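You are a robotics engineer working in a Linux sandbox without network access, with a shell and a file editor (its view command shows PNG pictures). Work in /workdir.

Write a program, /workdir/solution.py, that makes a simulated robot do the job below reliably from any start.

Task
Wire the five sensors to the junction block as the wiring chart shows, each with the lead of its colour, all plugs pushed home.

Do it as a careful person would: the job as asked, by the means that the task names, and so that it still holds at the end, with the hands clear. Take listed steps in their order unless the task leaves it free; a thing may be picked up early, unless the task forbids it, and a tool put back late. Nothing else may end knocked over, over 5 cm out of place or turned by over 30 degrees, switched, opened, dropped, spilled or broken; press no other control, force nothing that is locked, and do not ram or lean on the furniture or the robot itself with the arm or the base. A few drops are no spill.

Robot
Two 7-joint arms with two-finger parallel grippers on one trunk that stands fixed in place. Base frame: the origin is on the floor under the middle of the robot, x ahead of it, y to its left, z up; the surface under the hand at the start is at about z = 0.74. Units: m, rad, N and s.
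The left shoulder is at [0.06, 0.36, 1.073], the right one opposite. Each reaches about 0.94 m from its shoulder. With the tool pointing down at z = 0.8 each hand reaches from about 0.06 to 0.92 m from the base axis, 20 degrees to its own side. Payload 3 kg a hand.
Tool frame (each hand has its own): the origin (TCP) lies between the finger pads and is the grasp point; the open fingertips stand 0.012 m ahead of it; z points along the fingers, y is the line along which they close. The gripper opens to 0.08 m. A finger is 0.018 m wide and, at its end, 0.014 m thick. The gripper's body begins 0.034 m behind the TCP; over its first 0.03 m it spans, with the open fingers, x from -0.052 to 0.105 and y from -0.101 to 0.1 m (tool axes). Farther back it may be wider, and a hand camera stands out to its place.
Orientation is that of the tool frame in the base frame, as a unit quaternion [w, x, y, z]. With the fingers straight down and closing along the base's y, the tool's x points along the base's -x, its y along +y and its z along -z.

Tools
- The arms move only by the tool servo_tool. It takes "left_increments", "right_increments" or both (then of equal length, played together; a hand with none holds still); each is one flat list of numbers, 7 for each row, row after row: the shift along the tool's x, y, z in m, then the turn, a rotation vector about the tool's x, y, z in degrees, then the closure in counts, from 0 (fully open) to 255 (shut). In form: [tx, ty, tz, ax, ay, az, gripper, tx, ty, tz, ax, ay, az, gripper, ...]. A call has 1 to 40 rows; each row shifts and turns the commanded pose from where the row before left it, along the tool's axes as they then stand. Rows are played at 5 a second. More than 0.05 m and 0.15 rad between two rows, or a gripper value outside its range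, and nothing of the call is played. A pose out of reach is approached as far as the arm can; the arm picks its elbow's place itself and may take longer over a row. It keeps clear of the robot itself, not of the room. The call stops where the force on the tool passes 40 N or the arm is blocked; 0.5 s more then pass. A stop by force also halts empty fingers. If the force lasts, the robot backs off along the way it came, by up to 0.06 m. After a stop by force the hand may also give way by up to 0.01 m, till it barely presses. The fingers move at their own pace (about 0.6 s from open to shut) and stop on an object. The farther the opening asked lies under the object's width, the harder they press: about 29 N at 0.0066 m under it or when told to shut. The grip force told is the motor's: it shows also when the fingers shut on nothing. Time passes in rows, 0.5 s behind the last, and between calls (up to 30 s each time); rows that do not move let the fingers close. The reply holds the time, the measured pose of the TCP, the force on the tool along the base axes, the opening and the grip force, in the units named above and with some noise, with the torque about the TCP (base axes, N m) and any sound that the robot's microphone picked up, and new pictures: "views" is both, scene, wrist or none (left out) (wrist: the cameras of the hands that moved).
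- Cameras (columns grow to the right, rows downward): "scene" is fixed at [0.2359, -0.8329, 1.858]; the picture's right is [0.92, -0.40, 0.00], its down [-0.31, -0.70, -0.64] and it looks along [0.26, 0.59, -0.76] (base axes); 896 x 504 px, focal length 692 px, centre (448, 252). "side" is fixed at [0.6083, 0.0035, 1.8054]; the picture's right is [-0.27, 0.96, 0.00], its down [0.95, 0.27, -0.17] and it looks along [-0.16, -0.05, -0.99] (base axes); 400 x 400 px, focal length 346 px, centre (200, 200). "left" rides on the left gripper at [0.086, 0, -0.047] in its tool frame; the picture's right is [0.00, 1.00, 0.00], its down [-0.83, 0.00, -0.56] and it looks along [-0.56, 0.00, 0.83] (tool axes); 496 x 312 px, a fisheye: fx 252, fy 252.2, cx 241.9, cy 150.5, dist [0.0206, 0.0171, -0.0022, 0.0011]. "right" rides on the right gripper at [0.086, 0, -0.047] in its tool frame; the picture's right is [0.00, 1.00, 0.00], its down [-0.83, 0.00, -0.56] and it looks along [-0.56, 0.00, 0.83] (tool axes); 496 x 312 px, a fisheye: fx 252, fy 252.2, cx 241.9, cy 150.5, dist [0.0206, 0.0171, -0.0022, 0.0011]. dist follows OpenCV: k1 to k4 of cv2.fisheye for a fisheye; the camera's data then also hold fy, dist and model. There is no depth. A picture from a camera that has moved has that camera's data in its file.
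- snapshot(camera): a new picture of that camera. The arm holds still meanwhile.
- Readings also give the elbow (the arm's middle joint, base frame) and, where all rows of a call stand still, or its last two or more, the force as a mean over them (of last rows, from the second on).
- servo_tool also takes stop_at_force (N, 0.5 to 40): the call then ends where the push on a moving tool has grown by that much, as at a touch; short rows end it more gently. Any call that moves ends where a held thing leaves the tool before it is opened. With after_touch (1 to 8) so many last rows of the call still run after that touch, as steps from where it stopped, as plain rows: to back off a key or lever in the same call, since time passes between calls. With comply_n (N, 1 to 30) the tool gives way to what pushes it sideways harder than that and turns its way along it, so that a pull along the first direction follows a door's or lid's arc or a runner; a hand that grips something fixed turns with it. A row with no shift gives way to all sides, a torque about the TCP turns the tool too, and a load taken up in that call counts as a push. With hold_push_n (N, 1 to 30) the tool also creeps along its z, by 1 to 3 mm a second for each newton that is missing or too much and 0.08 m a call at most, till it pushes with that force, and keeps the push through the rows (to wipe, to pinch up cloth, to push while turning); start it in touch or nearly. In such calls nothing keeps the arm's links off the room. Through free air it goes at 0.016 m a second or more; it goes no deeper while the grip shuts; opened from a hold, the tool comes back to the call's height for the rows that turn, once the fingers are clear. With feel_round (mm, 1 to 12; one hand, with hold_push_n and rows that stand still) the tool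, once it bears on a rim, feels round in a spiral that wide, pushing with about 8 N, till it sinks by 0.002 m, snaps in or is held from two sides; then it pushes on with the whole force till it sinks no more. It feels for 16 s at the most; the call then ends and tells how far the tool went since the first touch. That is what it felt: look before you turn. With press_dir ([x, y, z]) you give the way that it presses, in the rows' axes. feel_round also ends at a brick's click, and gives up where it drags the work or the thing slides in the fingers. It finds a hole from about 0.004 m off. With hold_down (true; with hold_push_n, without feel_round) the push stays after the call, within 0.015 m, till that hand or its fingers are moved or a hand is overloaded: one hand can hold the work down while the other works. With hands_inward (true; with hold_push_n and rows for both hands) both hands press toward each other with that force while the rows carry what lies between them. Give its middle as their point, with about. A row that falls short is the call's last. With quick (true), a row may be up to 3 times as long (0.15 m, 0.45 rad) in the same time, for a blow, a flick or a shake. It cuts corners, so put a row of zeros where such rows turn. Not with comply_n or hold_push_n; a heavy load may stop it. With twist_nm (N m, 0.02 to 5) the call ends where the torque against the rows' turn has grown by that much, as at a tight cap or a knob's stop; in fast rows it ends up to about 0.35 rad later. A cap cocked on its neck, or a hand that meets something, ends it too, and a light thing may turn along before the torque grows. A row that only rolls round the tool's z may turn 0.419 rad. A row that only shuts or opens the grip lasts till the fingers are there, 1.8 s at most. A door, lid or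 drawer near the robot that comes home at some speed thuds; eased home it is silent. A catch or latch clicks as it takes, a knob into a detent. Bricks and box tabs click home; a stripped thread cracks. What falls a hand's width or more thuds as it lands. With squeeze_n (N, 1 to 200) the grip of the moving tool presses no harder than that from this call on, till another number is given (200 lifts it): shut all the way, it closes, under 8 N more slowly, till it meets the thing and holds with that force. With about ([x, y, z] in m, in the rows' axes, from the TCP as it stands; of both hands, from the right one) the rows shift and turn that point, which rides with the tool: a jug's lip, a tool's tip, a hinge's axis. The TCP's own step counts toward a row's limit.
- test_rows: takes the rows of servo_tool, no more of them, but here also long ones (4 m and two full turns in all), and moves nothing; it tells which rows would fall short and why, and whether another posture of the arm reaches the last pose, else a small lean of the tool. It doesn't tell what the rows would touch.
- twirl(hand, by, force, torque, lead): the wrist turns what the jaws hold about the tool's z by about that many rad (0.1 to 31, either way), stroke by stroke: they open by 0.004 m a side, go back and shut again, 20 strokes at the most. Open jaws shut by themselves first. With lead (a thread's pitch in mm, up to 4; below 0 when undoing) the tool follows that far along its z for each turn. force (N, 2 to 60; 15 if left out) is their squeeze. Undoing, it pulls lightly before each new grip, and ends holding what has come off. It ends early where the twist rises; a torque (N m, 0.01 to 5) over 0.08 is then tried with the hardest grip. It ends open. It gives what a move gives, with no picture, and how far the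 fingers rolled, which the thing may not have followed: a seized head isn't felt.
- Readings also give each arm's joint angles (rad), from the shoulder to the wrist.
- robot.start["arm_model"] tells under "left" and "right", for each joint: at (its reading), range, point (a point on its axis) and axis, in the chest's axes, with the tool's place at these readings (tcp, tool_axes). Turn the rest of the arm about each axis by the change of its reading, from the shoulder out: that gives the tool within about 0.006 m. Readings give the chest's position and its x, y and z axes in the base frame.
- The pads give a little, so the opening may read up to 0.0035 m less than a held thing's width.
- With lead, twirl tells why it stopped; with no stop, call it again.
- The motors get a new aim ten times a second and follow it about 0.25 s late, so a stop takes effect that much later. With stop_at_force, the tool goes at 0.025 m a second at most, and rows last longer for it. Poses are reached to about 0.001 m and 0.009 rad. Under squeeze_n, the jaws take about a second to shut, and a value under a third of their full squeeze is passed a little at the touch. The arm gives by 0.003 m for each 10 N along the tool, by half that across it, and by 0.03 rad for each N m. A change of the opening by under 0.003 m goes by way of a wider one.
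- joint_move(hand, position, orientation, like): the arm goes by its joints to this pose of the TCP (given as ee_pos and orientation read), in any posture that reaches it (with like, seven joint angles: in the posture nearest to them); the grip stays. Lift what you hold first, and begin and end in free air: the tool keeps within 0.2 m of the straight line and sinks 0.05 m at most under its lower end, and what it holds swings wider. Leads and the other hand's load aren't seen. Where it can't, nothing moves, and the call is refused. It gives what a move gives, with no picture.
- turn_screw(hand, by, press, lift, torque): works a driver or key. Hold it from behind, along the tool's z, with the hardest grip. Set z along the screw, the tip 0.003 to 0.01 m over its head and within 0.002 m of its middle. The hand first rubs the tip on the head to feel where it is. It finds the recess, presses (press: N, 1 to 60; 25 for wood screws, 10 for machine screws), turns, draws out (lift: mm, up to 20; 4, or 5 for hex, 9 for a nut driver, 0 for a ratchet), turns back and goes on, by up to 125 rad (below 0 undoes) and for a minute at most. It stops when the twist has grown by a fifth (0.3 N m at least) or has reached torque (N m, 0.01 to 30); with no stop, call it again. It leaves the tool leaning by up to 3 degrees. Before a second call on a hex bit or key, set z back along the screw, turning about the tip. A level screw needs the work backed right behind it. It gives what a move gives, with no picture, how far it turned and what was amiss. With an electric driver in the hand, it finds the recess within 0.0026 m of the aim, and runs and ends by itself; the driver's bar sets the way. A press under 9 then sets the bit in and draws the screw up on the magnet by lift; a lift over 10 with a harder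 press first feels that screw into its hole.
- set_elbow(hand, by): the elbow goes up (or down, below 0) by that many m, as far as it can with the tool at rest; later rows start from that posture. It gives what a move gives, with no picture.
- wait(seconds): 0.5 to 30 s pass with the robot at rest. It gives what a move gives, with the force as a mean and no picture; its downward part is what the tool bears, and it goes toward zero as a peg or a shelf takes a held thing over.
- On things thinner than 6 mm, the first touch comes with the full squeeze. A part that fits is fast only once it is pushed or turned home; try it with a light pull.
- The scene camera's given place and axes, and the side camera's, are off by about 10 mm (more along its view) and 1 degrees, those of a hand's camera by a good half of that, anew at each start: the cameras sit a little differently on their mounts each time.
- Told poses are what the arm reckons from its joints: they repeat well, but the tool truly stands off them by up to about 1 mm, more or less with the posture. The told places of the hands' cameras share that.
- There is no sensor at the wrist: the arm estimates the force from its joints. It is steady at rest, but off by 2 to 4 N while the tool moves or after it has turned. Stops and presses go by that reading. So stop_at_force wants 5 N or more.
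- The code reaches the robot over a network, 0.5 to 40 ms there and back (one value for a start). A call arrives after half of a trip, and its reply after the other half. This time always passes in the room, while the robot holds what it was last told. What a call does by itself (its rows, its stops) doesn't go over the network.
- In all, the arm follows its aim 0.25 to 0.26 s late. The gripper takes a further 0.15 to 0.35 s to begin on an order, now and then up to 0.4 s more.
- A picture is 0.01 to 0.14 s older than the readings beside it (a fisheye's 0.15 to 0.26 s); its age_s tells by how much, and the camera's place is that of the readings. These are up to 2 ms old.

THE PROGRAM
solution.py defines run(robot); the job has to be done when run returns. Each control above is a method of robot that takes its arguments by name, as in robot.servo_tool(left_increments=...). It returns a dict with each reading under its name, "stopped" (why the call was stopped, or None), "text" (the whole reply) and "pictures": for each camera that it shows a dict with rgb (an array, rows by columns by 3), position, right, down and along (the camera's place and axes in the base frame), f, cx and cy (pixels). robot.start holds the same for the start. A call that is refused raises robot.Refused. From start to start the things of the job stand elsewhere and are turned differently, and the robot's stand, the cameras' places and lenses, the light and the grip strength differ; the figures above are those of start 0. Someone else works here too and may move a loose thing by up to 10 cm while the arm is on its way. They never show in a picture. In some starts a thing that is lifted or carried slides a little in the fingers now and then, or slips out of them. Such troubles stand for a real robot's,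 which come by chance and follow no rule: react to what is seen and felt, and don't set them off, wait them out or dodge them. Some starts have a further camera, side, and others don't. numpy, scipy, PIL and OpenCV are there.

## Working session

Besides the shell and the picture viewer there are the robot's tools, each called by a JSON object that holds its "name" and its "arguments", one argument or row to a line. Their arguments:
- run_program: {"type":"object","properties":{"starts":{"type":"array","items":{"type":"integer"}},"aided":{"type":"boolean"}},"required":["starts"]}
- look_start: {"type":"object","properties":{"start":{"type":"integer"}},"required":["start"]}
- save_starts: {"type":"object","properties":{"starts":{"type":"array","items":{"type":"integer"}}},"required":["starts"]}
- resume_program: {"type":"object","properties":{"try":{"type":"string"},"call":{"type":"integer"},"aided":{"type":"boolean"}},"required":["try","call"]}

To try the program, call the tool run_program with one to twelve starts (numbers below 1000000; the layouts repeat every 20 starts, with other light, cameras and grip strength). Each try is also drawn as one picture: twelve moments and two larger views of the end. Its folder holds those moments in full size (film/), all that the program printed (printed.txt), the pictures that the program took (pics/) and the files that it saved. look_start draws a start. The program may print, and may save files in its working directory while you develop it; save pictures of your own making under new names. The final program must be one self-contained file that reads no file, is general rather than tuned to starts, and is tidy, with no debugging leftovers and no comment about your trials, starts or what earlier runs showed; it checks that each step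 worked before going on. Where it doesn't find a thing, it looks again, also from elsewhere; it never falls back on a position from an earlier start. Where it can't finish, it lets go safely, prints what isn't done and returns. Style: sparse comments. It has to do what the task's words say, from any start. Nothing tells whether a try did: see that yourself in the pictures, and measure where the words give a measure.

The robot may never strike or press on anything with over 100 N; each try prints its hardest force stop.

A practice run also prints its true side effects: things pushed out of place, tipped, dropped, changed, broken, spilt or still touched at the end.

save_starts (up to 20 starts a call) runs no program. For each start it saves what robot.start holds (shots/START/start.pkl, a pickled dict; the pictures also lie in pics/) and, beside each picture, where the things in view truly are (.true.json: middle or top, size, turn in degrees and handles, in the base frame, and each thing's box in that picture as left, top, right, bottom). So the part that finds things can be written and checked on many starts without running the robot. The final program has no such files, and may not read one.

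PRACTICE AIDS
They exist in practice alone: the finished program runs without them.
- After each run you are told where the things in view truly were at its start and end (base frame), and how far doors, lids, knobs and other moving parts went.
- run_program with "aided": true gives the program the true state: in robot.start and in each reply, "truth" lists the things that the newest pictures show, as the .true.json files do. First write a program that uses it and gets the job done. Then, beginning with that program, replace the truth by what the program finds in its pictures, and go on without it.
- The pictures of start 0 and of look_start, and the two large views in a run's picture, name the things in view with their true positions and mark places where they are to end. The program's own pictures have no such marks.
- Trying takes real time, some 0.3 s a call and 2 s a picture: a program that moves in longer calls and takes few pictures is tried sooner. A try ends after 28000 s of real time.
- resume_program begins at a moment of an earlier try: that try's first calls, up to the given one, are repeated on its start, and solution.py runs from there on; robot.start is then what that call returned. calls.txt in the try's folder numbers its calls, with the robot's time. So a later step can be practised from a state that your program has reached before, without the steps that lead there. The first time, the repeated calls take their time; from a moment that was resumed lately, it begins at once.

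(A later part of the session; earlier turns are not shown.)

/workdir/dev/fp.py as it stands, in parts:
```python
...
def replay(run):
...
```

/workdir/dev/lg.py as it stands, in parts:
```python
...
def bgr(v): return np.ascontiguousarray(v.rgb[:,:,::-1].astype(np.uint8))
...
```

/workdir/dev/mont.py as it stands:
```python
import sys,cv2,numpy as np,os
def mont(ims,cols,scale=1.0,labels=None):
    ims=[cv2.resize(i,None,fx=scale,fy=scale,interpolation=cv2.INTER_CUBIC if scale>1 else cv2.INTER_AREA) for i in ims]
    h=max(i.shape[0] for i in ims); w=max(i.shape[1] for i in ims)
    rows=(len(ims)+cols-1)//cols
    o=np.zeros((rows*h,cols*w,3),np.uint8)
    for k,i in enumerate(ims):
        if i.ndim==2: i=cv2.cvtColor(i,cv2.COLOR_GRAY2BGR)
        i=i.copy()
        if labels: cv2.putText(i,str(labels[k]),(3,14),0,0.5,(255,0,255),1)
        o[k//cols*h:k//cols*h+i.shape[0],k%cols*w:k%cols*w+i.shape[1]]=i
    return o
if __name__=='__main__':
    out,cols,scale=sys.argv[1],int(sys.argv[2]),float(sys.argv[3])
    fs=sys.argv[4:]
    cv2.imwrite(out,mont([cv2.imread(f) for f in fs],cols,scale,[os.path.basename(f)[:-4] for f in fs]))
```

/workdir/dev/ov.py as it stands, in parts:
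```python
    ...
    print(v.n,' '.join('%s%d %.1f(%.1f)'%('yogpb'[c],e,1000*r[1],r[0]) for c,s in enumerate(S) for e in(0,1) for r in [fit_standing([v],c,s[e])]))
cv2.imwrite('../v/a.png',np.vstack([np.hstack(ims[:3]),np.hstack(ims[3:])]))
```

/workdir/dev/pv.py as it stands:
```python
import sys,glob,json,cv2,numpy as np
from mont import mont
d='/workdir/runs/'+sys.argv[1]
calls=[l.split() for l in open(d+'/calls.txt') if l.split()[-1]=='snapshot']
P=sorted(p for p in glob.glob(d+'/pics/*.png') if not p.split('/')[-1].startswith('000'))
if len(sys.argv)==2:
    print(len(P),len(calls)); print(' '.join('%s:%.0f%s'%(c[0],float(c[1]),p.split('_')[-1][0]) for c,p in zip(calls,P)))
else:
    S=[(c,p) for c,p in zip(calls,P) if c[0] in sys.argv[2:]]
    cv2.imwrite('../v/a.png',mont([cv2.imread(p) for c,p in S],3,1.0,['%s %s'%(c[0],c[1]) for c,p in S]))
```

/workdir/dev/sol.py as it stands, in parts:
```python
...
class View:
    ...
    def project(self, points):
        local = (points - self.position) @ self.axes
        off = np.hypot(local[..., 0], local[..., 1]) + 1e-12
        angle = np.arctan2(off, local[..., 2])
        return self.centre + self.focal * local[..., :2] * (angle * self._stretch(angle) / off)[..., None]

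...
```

{"name": "run_program", "arguments": {
  "starts": [320,321,325,327,328,330,332,334,335,337,338,339]
}}

```text
start 320: the program ran to its end; ended at 1008 s after 437 calls; force stops 0; side effects: none; picture: runs/056_start320/film.png
truly, at the start (base frame, m): yellow lead middle [0.555, -0.387, 0.743]; yellow plug middle [0.563, -0.273, 0.747], turned 161.0 degrees; yellow plug middle [0.609, -0.286, 0.747], turned -14.0 degrees; orange lead middle [0.451, 0.145, 0.743]; orange plug middle [0.38, 0.063, 0.747], turned 156.0 degrees; orange plug middle [0.422, 0.03, 0.747], turned 151.0 degrees; green lead middle [0.785, 0.236, 0.743]; green plug middle [0.719, 0.142, 0.747], turned 153.0 degrees; green plug middle [0.763, 0.123, 0.747], turned 143.0 degrees; purple lead middle [0.385, -0.298, 0.743]; purple plug middle [0.424, -0.191, 0.747], turned 145.0 degrees; purple plug middle [0.465, -0.216, 0.747], turned -30.0 degrees; black lead middle [0.45, 0.242, 0.745]; black plug middle [0.386, 0.146, 0.747], turned 159.0 degrees; black plug middle [0.441, 0.127, 0.747], turned 172.0 degrees; wiring chart middle [0.848, -0.131, 0.873], turned -88.0 degrees
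truly, at the end (base frame, m): yellow lead middle [0.571, 0.052, 0.897]; yellow plug middle [0.662, 0.07, 0.813], turned -166.0 degrees; yellow plug middle [0.482, 0.022, 0.787], turned -18.0 degrees; orange lead middle [0.598, -0.026, 0.891]; orange plug middle [0.662, 0.01, 0.813], turned 48.0 degrees; orange plug middle [0.533, 0.022, 0.787], turned 180.0 degrees; green lead middle [0.577, -0.072, 0.899]; green plug middle [0.482, -0.074, 0.787], turned -63.0 degrees; green plug middle [0.662, -0.05, 0.813], turned -101.0 degrees; purple lead middle [0.588, -0.084, 0.89]; purple plug middle [0.532, -0.026, 0.787], turned 29.0 degrees; purple plug middle [0.662, -0.11, 0.813], turned 126.0 degrees; black lead middle [0.6, -0.103, 0.89]; black plug middle [0.532, -0.122, 0.787], turned -173.0 degrees; black plug middle [0.662, -0.17, 0.813], turned -79.0 degrees
All five sensors are wired.

start 321: the program ran to its end; ended at 953 s after 412 calls; force stops 0; side effects: none; picture: runs/056_start321/film.png
truly, at the start (base frame, m): yellow lead middle [0.635, -0.322, 0.744]; yellow plug middle [0.666, -0.212, 0.747], turned -27.0 degrees; yellow plug middle [0.709, -0.235, 0.747], turned -30.0 degrees; orange lead middle [0.552, 0.188, 0.743]; orange plug middle [0.489, 0.095, 0.747], turned -14.0 degrees; orange plug middle [0.534, 0.075, 0.747], turned -20.0 degrees; green lead middle [0.772, 0.322, 0.743]; green plug middle [0.724, 0.218, 0.747], turned 164.0 degrees; green plug middle [0.771, 0.207, 0.747], turned 154.0 degrees; purple lead middle [0.627, -0.348, 0.746]; purple plug middle [0.54, -0.27, 0.748], turned 3.0 degrees; purple plug middle [0.583, -0.245, 0.747], turned 25.0 degrees; black lead middle [0.51, 0.279, 0.744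]; black plug middle [0.488, 0.165, 0.747], turned -179.0 degrees; black plug middle [0.556, 0.172, 0.747], turned -124.0 degrees; wiring chart middle [0.94, -0.129, 0.873], turned -98.0 degrees
truly, at the end (base frame, m): yellow lead middle [0.681, 0.015, 0.872]; yellow plug middle [0.582, 0.022, 0.787], turned 161.0 degrees; yellow plug middle [0.762, 0.07, 0.813], turned 15.0 degrees; orange lead middle [0.705, -0.026, 0.889]; orange plug middle [0.762, 0.011, 0.813], turned 117.0 degrees; orange plug middle [0.632, 0.022, 0.787], turned -166.0 degrees; green lead middle [0.682, -0.095, 0.889]; green plug middle [0.583, -0.074, 0.787], turned -88.0 degrees; green plug middle [0.762, -0.05, 0.813], turned -34.0 degrees; purple lead middle [0.719, -0.023, 0.878]; purple plug middle [0.632, -0.026, 0.787], turned -77.0 degrees; purple plug middle [0.762, -0.109, 0.814], turned 75.0 degrees; black lead middle [0.7, -0.099, 0.886]; black plug middle [0.762, -0.17, 0.813], turned -39.0 degrees; black plug middle [0.632, -0.122, 0.787], turned 90.0 degrees
All five sensors are wired.

start 325: the program ran to its end; ended at 1172 s after 492 calls; force stops 1, the hardest at 40 N; side effects: none; picture: runs/056_start325/film.png
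truly, at the start (base frame, m): yellow lead middle [0.722, -0.421, 0.743]; yellow plug middle [0.718, -0.306, 0.747], turned 167.0 degrees; yellow plug middle [0.765, -0.315, 0.747], turned -8.0 degrees; orange lead middle [0.542, 0.163, 0.743]; orange plug middle [0.564, 0.051, 0.747], turned -161.0 degrees; orange plug middle [0.608, 0.07, 0.747], turned 26.0 degrees; green lead middle [0.731, 0.218, 0.743]; green plug middle [0.763, 0.108, 0.747], turned 29.0 degrees; green plug middle [0.805, 0.131, 0.747], turned -159.0 degrees; purple lead middle [0.642, -0.456, 0.743]; purple plug middle [0.589, -0.355, 0.747], turned -167.0 degrees; purple plug middle [0.635, -0.342, 0.747], turned 17.0 degrees; black lead middle [0.724, 0.152, 0.746]; black plug middle [0.691, 0.046, 0.747], turned -12.0 degrees; black plug middle [0.738, 0.036, 0.747], turned -11.0 degrees
truly, at the end (base frame, m): yellow lead middle [0.736, -0.053, 0.873]; yellow plug middle [0.632, -0.028, 0.787], turned -25.0 degrees; yellow plug middle [0.812, 0.02, 0.813], turned -111.0 degrees; orange lead middle [0.749, -0.082, 0.882]; orange plug middle [0.812, -0.04, 0.813], turned 100.0 degrees; orange plug middle [0.682, -0.028, 0.787], turned 145.0 degrees; green lead middle [0.744, -0.159, 0.853]; green plug middle [0.632, -0.124, 0.787], turned -4.0 degrees; green plug middle [0.812, -0.1, 0.813], turned -20.0 degrees; purple lead middle [0.799, -0.087, 0.845]; purple plug middle [0.682, -0.076, 0.787], turned -79.0 degrees; purple plug middle [0.812, -0.16, 0.813], turned 66.0 degrees; black lead middle [0.769, -0.141, 0.832]; black plug middle [0.682, -0.172, 0.787], turned -170.0 degrees; black plug middle [0.812, -0.219, 0.813], turned 28.0 degrees
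Setback: a plug of lead B3 to X7 did not go in
Setback: a plug of lead B3 to X7 did not go in
Setback: a plug of lead B3 to X7 did not go in
Setback: a plug of lead B3 to X7 did not go in
All five sensors are wired.

start 327: the program ran to its end; ended at 1010 s after 435 calls; force stops 0; side effects: none; picture: runs/056_start327/film.png
truly, at the start (base frame, m): yellow lead middle [0.657, -0.306, 0.743]; yellow plug middle [0.579, -0.223, 0.747], turned -151.0 degrees; yellow plug middle [0.62, -0.198, 0.747], turned 33.0 degrees; orange lead middle [0.47, 0.292, 0.743]; orange plug middle [0.426, 0.188, 0.747], turned 165.0 degrees; orange plug middle [0.473, 0.179, 0.747], turned -8.0 degrees; green lead middle [0.597, 0.396, 0.745]; green plug middle [0.589, 0.284, 0.747], turned -134.0 degrees; green plug middle [0.638, 0.287, 0.748], turned -38.0 degrees; purple lead middle [0.495, -0.299, 0.743]; purple plug middle [0.453, -0.192, 0.747], turned -173.0 degrees; purple plug middle [0.5, -0.185, 0.747], turned 12.0 degrees; black lead middle [0.599, 0.3, 0.743]; black plug middle [0.523, 0.214, 0.747], turned 149.0 degrees; black plug middle [0.565, 0.191, 0.747], turned 146.0 degrees; wiring chart middle [0.848, 0.131, 0.873], turned -75.0 degrees
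truly, at the end (base frame, m): yellow lead middle [0.587, 0.048, 0.872]; yellow plug middle [0.662, 0.12, 0.813], turned 153.0 degrees; yellow plug middle [0.482, 0.072, 0.787], turned 155.0 degrees; orange lead middle [0.603, 0.011, 0.872]; orange plug middle [0.662, 0.06, 0.813], turned 108.0 degrees; orange plug middle [0.532, 0.072, 0.787], turned -169.0 degrees; green lead middle [0.581, -0.048, 0.885]; green plug middle [0.482, -0.024, 0.787], turned -64.0 degrees; green plug middle [0.662, 0.0, 0.813], turned -103.0 degrees; purple lead middle [0.637, 0.02, 0.831]; purple plug middle [0.662, -0.06, 0.813], turned 68.0 degrees; purple plug middle [0.532, 0.024, 0.787], turned -111.0 degrees; black lead middle [0.613, -0.039, 0.866]; black plug middle [0.532, -0.072, 0.787], turned -169.0 degrees; black plug middle [0.662, -0.12, 0.813], turned -62.0 degrees
All five sensors are wired.

start 328: the program ran to its end; ended at 961 s after 416 calls; force stops 0; side effects: none; picture: runs/056_start328/film.png
truly, at the start (base frame, m): yellow lead middle [0.587, -0.306, 0.745]; yellow plug middle [0.612, -0.195, 0.747], turned 156.0 degrees; yellow plug middle [0.656, -0.213, 0.747], turned 155.0 degrees; orange lead middle [0.433, 0.283, 0.743]; orange plug middle [0.464, 0.174, 0.747], turned -156.0 degrees; orange plug middle [0.506, 0.196, 0.747], turned 31.0 degrees; green lead middle [0.714, 0.327, 0.745]; green plug middle [0.677, 0.219, 0.747], turned -10.0 degrees; green plug middle [0.725, 0.214, 0.747], turned -7.0 degrees; purple lead middle [0.514, -0.359, 0.744]; purple plug middle [0.422, -0.295, 0.747], turned 45.0 degrees; purple plug middle [0.436, -0.279, 0.747], turned 55.0 degrees; black lead middle [0.668, 0.239,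 0.743]; black plug middle [0.61, 0.141, 0.747], turned 157.0 degrees; black plug middle [0.655, 0.126, 0.747], turned -14.0 degrees; wiring chart middle [0.888, 0.051, 0.873], turned -83.0 degrees
truly, at the end (base frame, m): yellow lead middle [0.645, -0.001, 0.843]; yellow plug middle [0.712, 0.07, 0.813], turned 31.0 degrees; yellow plug middle [0.532, 0.022, 0.787], turned -123.0 degrees; orange lead middle [0.664, 0.057, 0.827]; orange plug middle [0.582, 0.022, 0.787], turned 153.0 degrees; orange plug middle [0.712, 0.01, 0.813], turned 44.0 degrees; green lead middle [0.623, -0.086, 0.895]; green plug middle [0.533, -0.074, 0.787], turned -131.0 degrees; green plug middle [0.712, -0.05, 0.813], turned 84.0 degrees; purple lead middle [0.639, -0.068, 0.9]; purple plug middle [0.582, -0.026, 0.787], turned -106.0 degrees; purple plug middle [0.712, -0.11, 0.813], turned -139.0 degrees; black lead middle [0.67, -0.096, 0.838]; black plug middle [0.582, -0.122, 0.787], turned 107.0 degrees; black plug middle [0.712, -0.171, 0.813], turned -101.0 degrees
All five sensors are wired.

start 330: the program ran to its end; ended at 1029 s after 458 calls; force stops 0; side effects: none; picture: runs/056_start330/film.png
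truly, at the start (base frame, m): yellow lead middle [0.638, -0.236, 0.743]; yellow plug middle [0.641, -0.121, 0.747], turned 166.0 degrees; yellow plug middle [0.687, -0.133, 0.747], turned -10.0 degrees; orange lead middle [0.51, 0.38, 0.743]; orange plug middle [0.474, 0.272, 0.747], turned 170.0 degrees; orange plug middle [0.522, 0.267, 0.747], turned -3.0 degrees; green lead middle [0.724, 0.421, 0.743]; green plug middle [0.673, 0.319, 0.747], turned 162.0 degrees; green plug middle [0.719, 0.307, 0.747], turned 152.0 degrees; purple lead middle [0.545, -0.195, 0.743]; purple plug middle [0.464, -0.115, 0.747], turned -159.0 degrees; purple plug middle [0.504, -0.088, 0.747], turned 38.0 degrees; black lead middle [0.629, 0.425, 0.743]; black plug middle [0.571, 0.326, 0.747], turned 158.0 degrees; black plug middle [0.617, 0.311, 0.747], turned 148.0 degrees
truly, at the end (base frame, m): yellow lead middle [0.645, 0.149, 0.854]; yellow plug middle [0.532, 0.172, 0.787], turned 77.0 degrees; yellow plug middle [0.712, 0.221, 0.813], turned -95.0 degrees; orange lead middle [0.657, 0.106, 0.853]; orange plug middle [0.712, 0.16, 0.813], turned 120.0 degrees; orange plug middle [0.582, 0.172, 0.787], turned -159.0 degrees; green lead middle [0.628, 0.053, 0.888]; green plug middle [0.712, 0.1, 0.813], turned 127.0 degrees; green plug middle [0.532, 0.076, 0.787], turned 116.0 degrees; purple lead middle [0.673, 0.126, 0.833]; purple plug middle [0.712, 0.041, 0.813], turned -139.0 degrees; purple plug middle [0.582, 0.124, 0.787], turned 88.0 degrees; black lead middle [0.678, 0.059, 0.844]; black plug middle [0.582, 0.029, 0.787], turned 131.0 degrees; black plug middle [0.712, -0.019, 0.813], turned -86.0 degrees
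All five sensors are wired.

start 332: the program ran to its end; ended at 1139 s after 487 calls; force stops 0; side effects: none; picture: runs/056_start332/film.png
truly, at the start (base frame, m): yellow lead middle [0.661, -0.364, 0.743]; yellow plug middle [0.698, -0.256, 0.747], turned 146.0 degrees; yellow plug middle [0.74, -0.281, 0.747], turned -29.0 degrees; orange lead middle [0.564, 0.229, 0.744]; orange plug middle [0.542, 0.116, 0.747], turned 176.0 degrees; orange plug middle [0.567, 0.122, 0.747], turned -10.0 degrees; green lead middle [0.719, 0.265, 0.743]; green plug middle [0.699, 0.153, 0.747], turned 178.0 degrees; green plug middle [0.747, 0.154, 0.747], turned 168.0 degrees; purple lead middle [0.488, -0.379, 0.743]; purple plug middle [0.491, -0.265, 0.747], turned 164.0 degrees; purple plug middle [0.537, -0.276, 0.747], turned -11.0 degrees; black lead middle [0.617, 0.237, 0.744]; black plug middle [0.616, 0.125, 0.747], turned 8.0 degrees; black plug middle [0.661, 0.13, 0.747], turned 13.0 degrees
truly, at the end (base frame, m): yellow lead middle [0.688, 0.007, 0.884]; yellow plug middle [0.583, 0.022, 0.787], turned -51.0 degrees; yellow plug middle [0.762, 0.07, 0.813], turned 1.0 degrees; orange lead middle [0.698, -0.025, 0.89]; orange plug middle [0.762, 0.01, 0.813], turned 112.0 degrees; orange plug middle [0.632, 0.022, 0.787], turned 117.0 degrees; green lead middle [0.679, -0.072, 0.896]; green plug middle [0.582, -0.074, 0.787], turned -79.0 degrees; green plug middle [0.762, -0.05, 0.813], turned -51.0 degrees; purple lead middle [0.735, -0.012, 0.849]; purple plug middle [0.762, -0.109, 0.814], turned 63.0 degrees; purple plug middle [0.633, -0.025, 0.788], turned -13.0 degrees; black lead middle [0.727, -0.092, 0.854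]; black plug middle [0.632, -0.122, 0.787], turned -169.0 degrees; black plug middle [0.762, -0.169, 0.814], turned -86.0 degrees
All five sensors are wired.

start 334: the program ran to its end; ended at 1025 s after 449 calls; force stops 0; side effects: none; picture: runs/056_start334/film.png
truly, at the start (base frame, m): yellow lead middle [0.583, -0.387, 0.743]; yellow plug middle [0.544, -0.28, 0.747], turned -175.0 degrees; yellow plug middle [0.592, -0.273, 0.747], turned 10.0 degrees; orange lead middle [0.414, 0.249, 0.743]; orange plug middle [0.373, 0.142, 0.747], turned 167.0 degrees; orange plug middle [0.421, 0.135, 0.747], turned -6.0 degrees; green lead middle [0.696, 0.289, 0.743]; green plug middle [0.676, 0.176, 0.747], turned -13.0 degrees; green plug middle [0.722, 0.179, 0.747], turned 157.0 degrees; purple lead middle [0.467, -0.398, 0.743]; purple plug middle [0.428, -0.291, 0.747], turned -175.0 degrees; purple plug middle [0.475, -0.284, 0.747], turned 10.0 degrees; black lead middle [0.667, 0.239, 0.745]; black plug middle [0.581, 0.166, 0.747], turned -39.0 degrees; black plug middle [0.618, 0.134, 0.747], turned -33.0 degrees; wiring chart middle [0.859, 0.007, 0.873], turned -88.0 degrees
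truly, at the end (base frame, m): yellow lead middle [0.569, 0.057, 0.895]; yellow plug middle [0.662, 0.07, 0.813], turned -158.0 degrees; yellow plug middle [0.482, 0.022, 0.787], turned -18.0 degrees; orange lead middle [0.604, -0.037, 0.876]; orange plug middle [0.662, 0.01, 0.813], turned 107.0 degrees; orange plug middle [0.532, 0.022, 0.787], turned -154.0 degrees; green lead middle [0.582, -0.099, 0.886]; green plug middle [0.482, -0.074, 0.787], turned -82.0 degrees; green plug middle [0.662, -0.05, 0.813], turned -81.0 degrees; purple lead middle [0.613, -0.027, 0.888]; purple plug middle [0.532, -0.026, 0.787], turned -72.0 degrees; purple plug middle [0.662, -0.11, 0.813], turned 64.0 degrees; black lead middle [0.617, -0.09, 0.833]; black plug middle [0.532, -0.122, 0.787], turned 156.0 degrees; black plug middle [0.662, -0.17, 0.813], turned -99.0 degrees
All five sensors are wired.

start 335: the program ran to its end; ended at 935 s after 410 calls; force stops 0; side effects: none; picture: runs/056_start335/film.png
truly, at the start (base frame, m): yellow lead middle [0.6, -0.275, 0.743]; yellow plug middle [0.627, -0.165, 0.747], turned 152.0 degrees; yellow plug middle [0.671, -0.184, 0.747], turned -25.0 degrees; orange lead middle [0.458, 0.282, 0.743]; orange plug middle [0.385, 0.194, 0.747], turned 149.0 degrees; orange plug middle [0.428, 0.172, 0.747], turned -24.0 degrees; green lead middle [0.687, 0.406, 0.743]; green plug middle [0.659, 0.295, 0.747], turned 174.0 degrees; green plug middle [0.706, 0.293, 0.747], turned 164.0 degrees; purple lead middle [0.566, -0.328, 0.745]; purple plug middle [0.498, -0.234, 0.747], turned 26.0 degrees; purple plug middle [0.544, -0.217, 0.747], turned 9.0 degrees; black lead middle [0.503, 0.338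, 0.745]; black plug middle [0.483, 0.226, 0.747], turned -5.0 degrees; black plug middle [0.533, 0.227, 0.747], turned 4.0 degrees; wiring chart middle [0.865, 0.142, 0.873], turned -101.0 degrees
truly, at the end (base frame, m): yellow lead middle [0.568, 0.161, 0.894]; yellow plug middle [0.662, 0.17, 0.813], turned -155.0 degrees; yellow plug middle [0.482, 0.122, 0.787], turned -8.0 degrees; orange lead middle [0.603, 0.061, 0.873]; orange plug middle [0.662, 0.11, 0.813], turned 118.0 degrees; orange plug middle [0.532, 0.122, 0.787], turned -166.0 degrees; green lead middle [0.579, 0.012, 0.892]; green plug middle [0.482, 0.026, 0.787], turned -58.0 degrees; green plug middle [0.662, 0.05, 0.813], turned -84.0 degrees; purple lead middle [0.615, 0.073, 0.883]; purple plug middle [0.532, 0.074, 0.787], turned -166.0 degrees; purple plug middle [0.662, -0.01, 0.813], turned 83.0 degrees; black lead middle [0.599, -0.04, 0.903]; black plug middle [0.662, -0.07, 0.813], turned -14.0 degrees; black plug middle [0.532, -0.022, 0.787], turned -154.0 degrees
All five sensors are wired.

start 337: the program ran to its end; ended at 974 s after 422 calls; force stops 0; side effects: none; picture: runs/056_start337/film.png
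truly, at the start (base frame, m): yellow lead middle [0.566, -0.395, 0.743]; yellow plug middle [0.536, -0.285, 0.747], turned -180.0 degrees; yellow plug middle [0.584, -0.282, 0.747], turned 5.0 degrees; orange lead middle [0.308, 0.195, 0.743]; orange plug middle [0.351, 0.089, 0.747], turned -146.0 degrees; orange plug middle [0.39, 0.116, 0.747], turned -146.0 degrees; green lead middle [0.601, 0.276, 0.743]; green plug middle [0.617, 0.163, 0.747], turned -164.0 degrees; green plug middle [0.662, 0.18, 0.747], turned -174.0 degrees; purple lead middle [0.494, -0.408, 0.743]; purple plug middle [0.439, -0.308, 0.747], turned -166.0 degrees; purple plug middle [0.484, -0.294, 0.747], turned 19.0 degrees; black lead middle [0.503, 0.288, 0.743]; black plug middle [0.448, 0.187, 0.747], turned 159.0 degrees; black plug middle [0.494, 0.173, 0.747], turned 149.0 degrees; wiring chart middle [0.84, 0.068, 0.873], turned -92.0 degrees
truly, at the end (base frame, m): yellow lead middle [0.527, 0.019, 0.893]; yellow plug middle [0.432, 0.022, 0.787], turned -18.0 degrees; yellow plug middle [0.612, 0.07, 0.813], turned -109.0 degrees; orange lead middle [0.555, 0.062, 0.861]; orange plug middle [0.481, 0.022, 0.787], turned -141.0 degrees; orange plug middle [0.612, 0.01, 0.813], turned 28.0 degrees; green lead middle [0.526, -0.095, 0.89]; green plug middle [0.432, -0.074, 0.787], turned -65.0 degrees; green plug middle [0.612, -0.051, 0.814], turned -99.0 degrees; purple lead middle [0.549, -0.044, 0.897]; purple plug middle [0.482, -0.026, 0.787], turned -68.0 degrees; purple plug middle [0.612, -0.11, 0.813], turned 64.0 degrees; black lead middle [0.546, -0.149, 0.903]; black plug middle [0.612, -0.17, 0.813], turned -24.0 degrees; black plug middle [0.482, -0.122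, 0.787], turned -168.0 degrees
All five sensors are wired.

start 338: the program ran to its end; ended at 960 s after 411 calls; force stops 0; side effects: none; picture: runs/056_start338/film.png
truly, at the start (base frame, m): yellow lead middle [0.588, -0.316, 0.743]; yellow plug middle [0.605, -0.203, 0.747], turned 157.0 degrees; yellow plug middle [0.65, -0.219, 0.747], turned -18.0 degrees; orange lead middle [0.401, 0.234, 0.744]; orange plug middle [0.375, 0.125, 0.747], turned 179.0 degrees; orange plug middle [0.415, 0.122, 0.747], turned 176.0 degrees; green lead middle [0.661, 0.328, 0.743]; green plug middle [0.635, 0.217, 0.747], turned 175.0 degrees; green plug middle [0.683, 0.216, 0.747], turned 165.0 degrees; purple lead middle [0.462, -0.32, 0.743]; purple plug middle [0.462, -0.206, 0.747], turned 165.0 degrees; purple plug middle [0.509, -0.216, 0.747], turned -10.0 degrees; black lead middle [0.438, 0.308, 0.743]; black plug middle [0.39, 0.203, 0.747], turned -7.0 degrees; black plug middle [0.448, 0.193, 0.747], turned 168.0 degrees; wiring chart middle [0.872, 0.038, 0.873], turned -84.0 degrees
truly, at the end (base frame, m): yellow lead middle [0.584, 0.064, 0.891]; yellow plug middle [0.482, 0.072, 0.787], turned -15.0 degrees; yellow plug middle [0.662, 0.12, 0.813], turned -105.0 degrees; orange lead middle [0.592, 0.036, 0.891]; orange plug middle [0.662, 0.06, 0.813], turned -44.0 degrees; orange plug middle [0.532, 0.072, 0.787], turned -2.0 degrees; green lead middle [0.579, -0.04, 0.893]; green plug middle [0.662, 0.0, 0.813], turned 76.0 degrees; green plug middle [0.482, -0.024, 0.787], turned 117.0 degrees; purple lead middle [0.605, 0.026, 0.884]; purple plug middle [0.532, 0.024, 0.787], turned -76.0 degrees; purple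 plug middle [0.662, -0.06, 0.813], turned 76.0 degrees; black lead middle [0.61, -0.041, 0.875]; black plug middle [0.532, -0.072, 0.787], turned -171.0 degrees; black plug middle [0.662, -0.12, 0.813], turned -147.0 degrees
All five sensors are wired.

start 339: the program ran to its end; ended at 943 s after 413 calls; force stops 0; side effects: none; picture: runs/056_start339/film.png
truly, at the start (base frame, m): yellow lead middle [0.707, -0.295, 0.743]; yellow plug middle [0.651, -0.195, 0.747], turned -171.0 degrees; yellow plug middle [0.697, -0.181, 0.747], turned 20.0 degrees; orange lead middle [0.445, 0.275, 0.743]; orange plug middle [0.485, 0.169, 0.747], turned -147.0 degrees; orange plug middle [0.526, 0.195, 0.747], turned -147.0 degrees; green lead middle [0.756, 0.262, 0.743]; green plug middle [0.736, 0.15, 0.747], turned 178.0 degrees; green plug middle [0.784, 0.151, 0.747], turned 168.0 degrees; purple lead middle [0.648, -0.376, 0.743]; purple plug middle [0.636, -0.262, 0.747], turned 166.0 degrees; purple plug middle [0.686, -0.267, 0.747], turned -169.0 degrees; black lead middle [0.51, 0.238, 0.743]; black plug middle [0.541, 0.128, 0.747], turned -156.0 degrees; black plug middle [0.583, 0.151, 0.747], turned -169.0 degrees; wiring chart middle [0.918, -0.113, 0.873], turned -89.0 degrees
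truly, at the end (base frame, m): yellow lead middle [0.685, 0.002, 0.88]; yellow plug middle [0.582, 0.022, 0.787], turned -19.0 degrees; yellow plug middle [0.762, 0.07, 0.813], turned -116.0 degrees; orange lead middle [0.692, -0.031, 0.885]; orange plug middle [0.632, 0.022, 0.787], turned -109.0 degrees; orange plug middle [0.762, 0.01, 0.813], turned 113.0 degrees; green lead middle [0.679, -0.093, 0.89]; green plug middle [0.582, -0.074, 0.787], turned -77.0 degrees; green plug middle [0.762, -0.05, 0.813], turned -36.0 degrees; purple lead middle [0.731, -0.02, 0.827]; purple plug middle [0.762, -0.109, 0.813], turned 139.0 degrees; purple plug middle [0.632, -0.026, 0.787], turned -13.0 degrees; black lead middle [0.698, -0.147, 0.904]; black plug middle [0.762, -0.17, 0.813], turned -19.0 degrees; black plug middle [0.632, -0.122, 0.787], turned -173.0 degrees
All five sensors are wired.
```

```bash
cd /workdir/dev; cmp ../solution.py ../runs/056_start325/solution.py && echo "same as tested"; python3 pv.py 056_start325 | tr ' ' '\n' | awk -F: '$1>215 && $1<340' | tr '\n' ' '; echo; awk '$1>=240 && $1<=330 {printf "%s:%.1f%s ", $1, $2-p, ($4=="servo_tool"?"":substr($4,1,2))} {p=$2}' ../runs/056_start325/calls.txt
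```

```text
same as tested
219:504l 220:504l 222:507l 223:507l 230:526l 231:526r 233:528l 234:528r 244:558l 245:558r 247:561l 248:561r 259:596l 260:596r 262:598l 263:598r 279:659l 280:659l 282:662l 283:662l 292:687r 293:687r 295:690r 296:690r 302:708l 303:708r 305:710l 306:710r 318:754l 319:754r 321:756l 322:756r 337:810r 338:810l 
240:2.1 241:2.5 242:5.9 243:1.0 244:0.0sn 245:0.0sn 246:2.2 247:0.0sn 248:0.0sn 249:4.4 250:2.5 251:2.9 252:1.7 253:10.7 254:0.9 255:2.2 256:2.5 257:6.6 258:1.0 259:0.0sn 260:0.0sn 261:2.2 262:0.0sn 263:0.0sn 264:4.9 265:2.5 266:2.9 267:1.8 268:17.5 269:0.7 270:2.1 271:2.5 272:6.1 273:2.2 274:1.5 275:2.7 276:4.9 277:2.9jo 278:5.1 279:0.1sn 280:0.5sn 281:2.5 282:0.0sn 283:0.5sn 284:5.3 285:3.4 286:1.9 287:5.5 288:2.1 289:1.5 290:2.7 291:2.2 292:0.0sn 293:0.5sn 294:2.6 295:0.0sn 296:0.5sn 297:5.8 298:3.4 299:2.3 300:5.3 301:1.0 302:0.0sn 303:0.0sn 304:2.2 305:0.0sn 306:0.1sn 307:4.6 308:2.5 309:2.9 310:1.7 311:17.3 312:1.1 313:2.2 314:2.5 315:6.0 316:1.5se 317:0.9 318:0.0sn 319:0.1sn 320:2.2 321:0.0sn 322:0.0sn 323:4.0 324:2.5 325:2.9 326:1.7 327:17.4 328:1.2 329:2.1 330:0.7 
```

View /workdir/runs/056_start325/film.png

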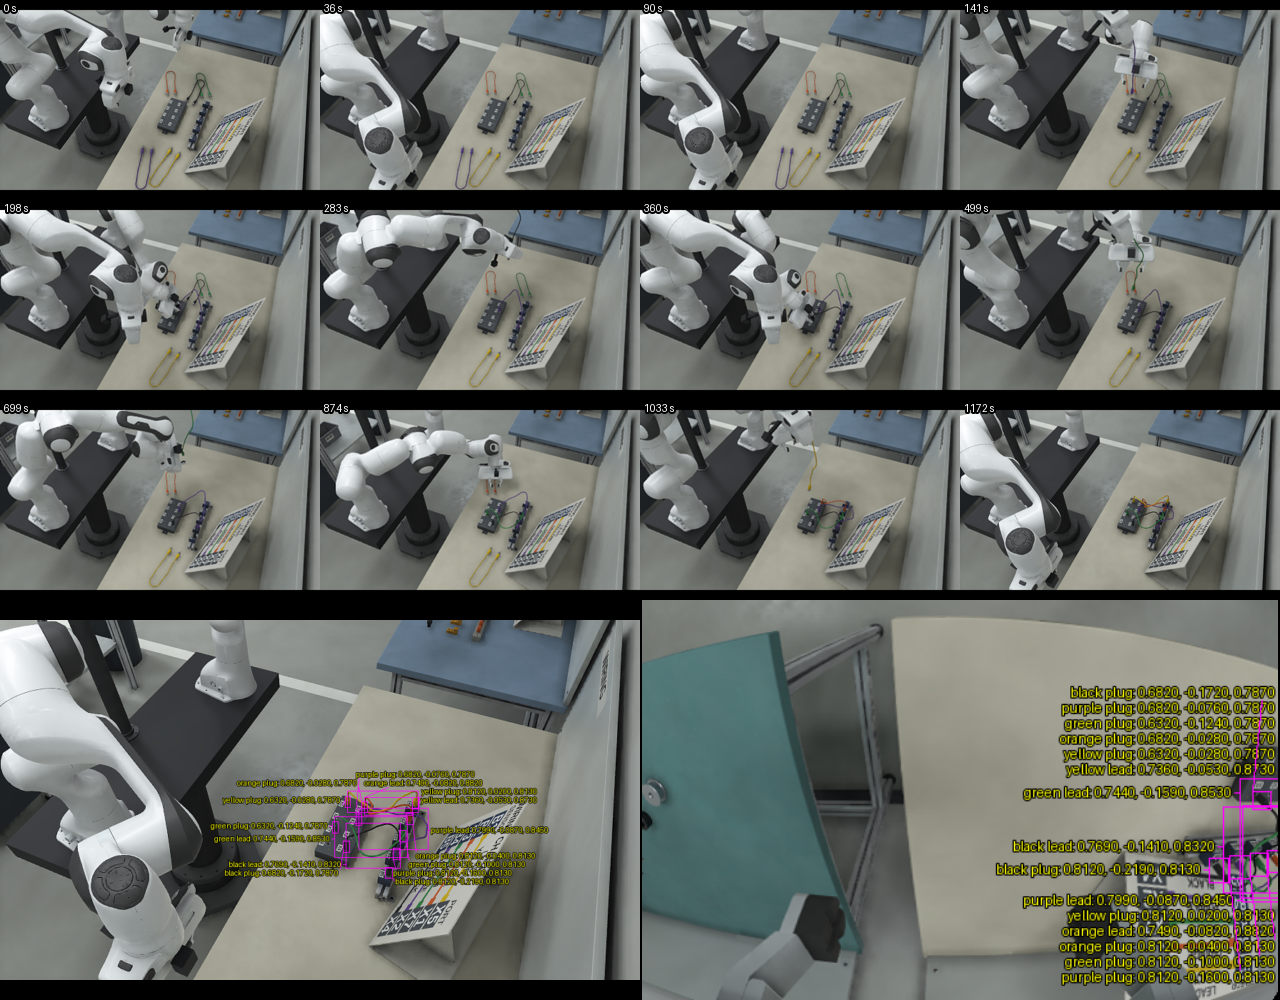

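```bash
cd /workdir/dev; cat > t3.py <<'EOF'
from fp import *
import fp
S,sets=replay('056_start325'); ims=[]
for i in range(19,len(fp.PICS)):
    v=fp.VIEW(i)
    if v.n in (231,245,260,303,319,338):
        c=v.project(S[2][1]); k=6
        im=cv2.warpAffine(bgr(v),np.array([[k,0,210-k*c[0]],[0,k,180-k*c[1]]]),(420,360),flags=cv2.INTER_CUBIC)
        im=np.clip(255*(im/255.)**0.6,0,255).astype(np.uint8); cv2.circle(im,(210,180),2,(0,0,255),-1); cv2.putText(im,str(v.n),(5,20),0,0.7,(0,255,255),2); ims.append(im)
cv2.imwrite('../v/a.png',np.vstack([np.hstack(ims[:3]),np.hstack(ims[3:])]))
EOF
python3 t3.py
```

```text
(no output)
```

View /workdir/v/a.png

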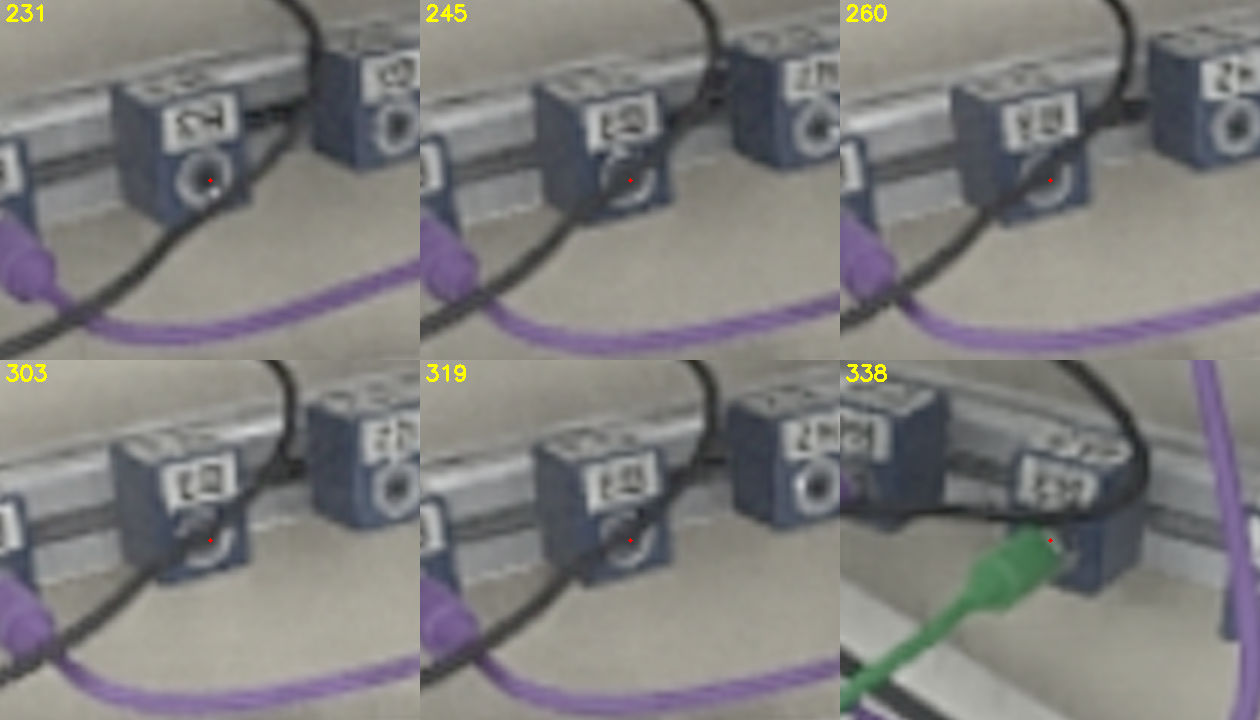

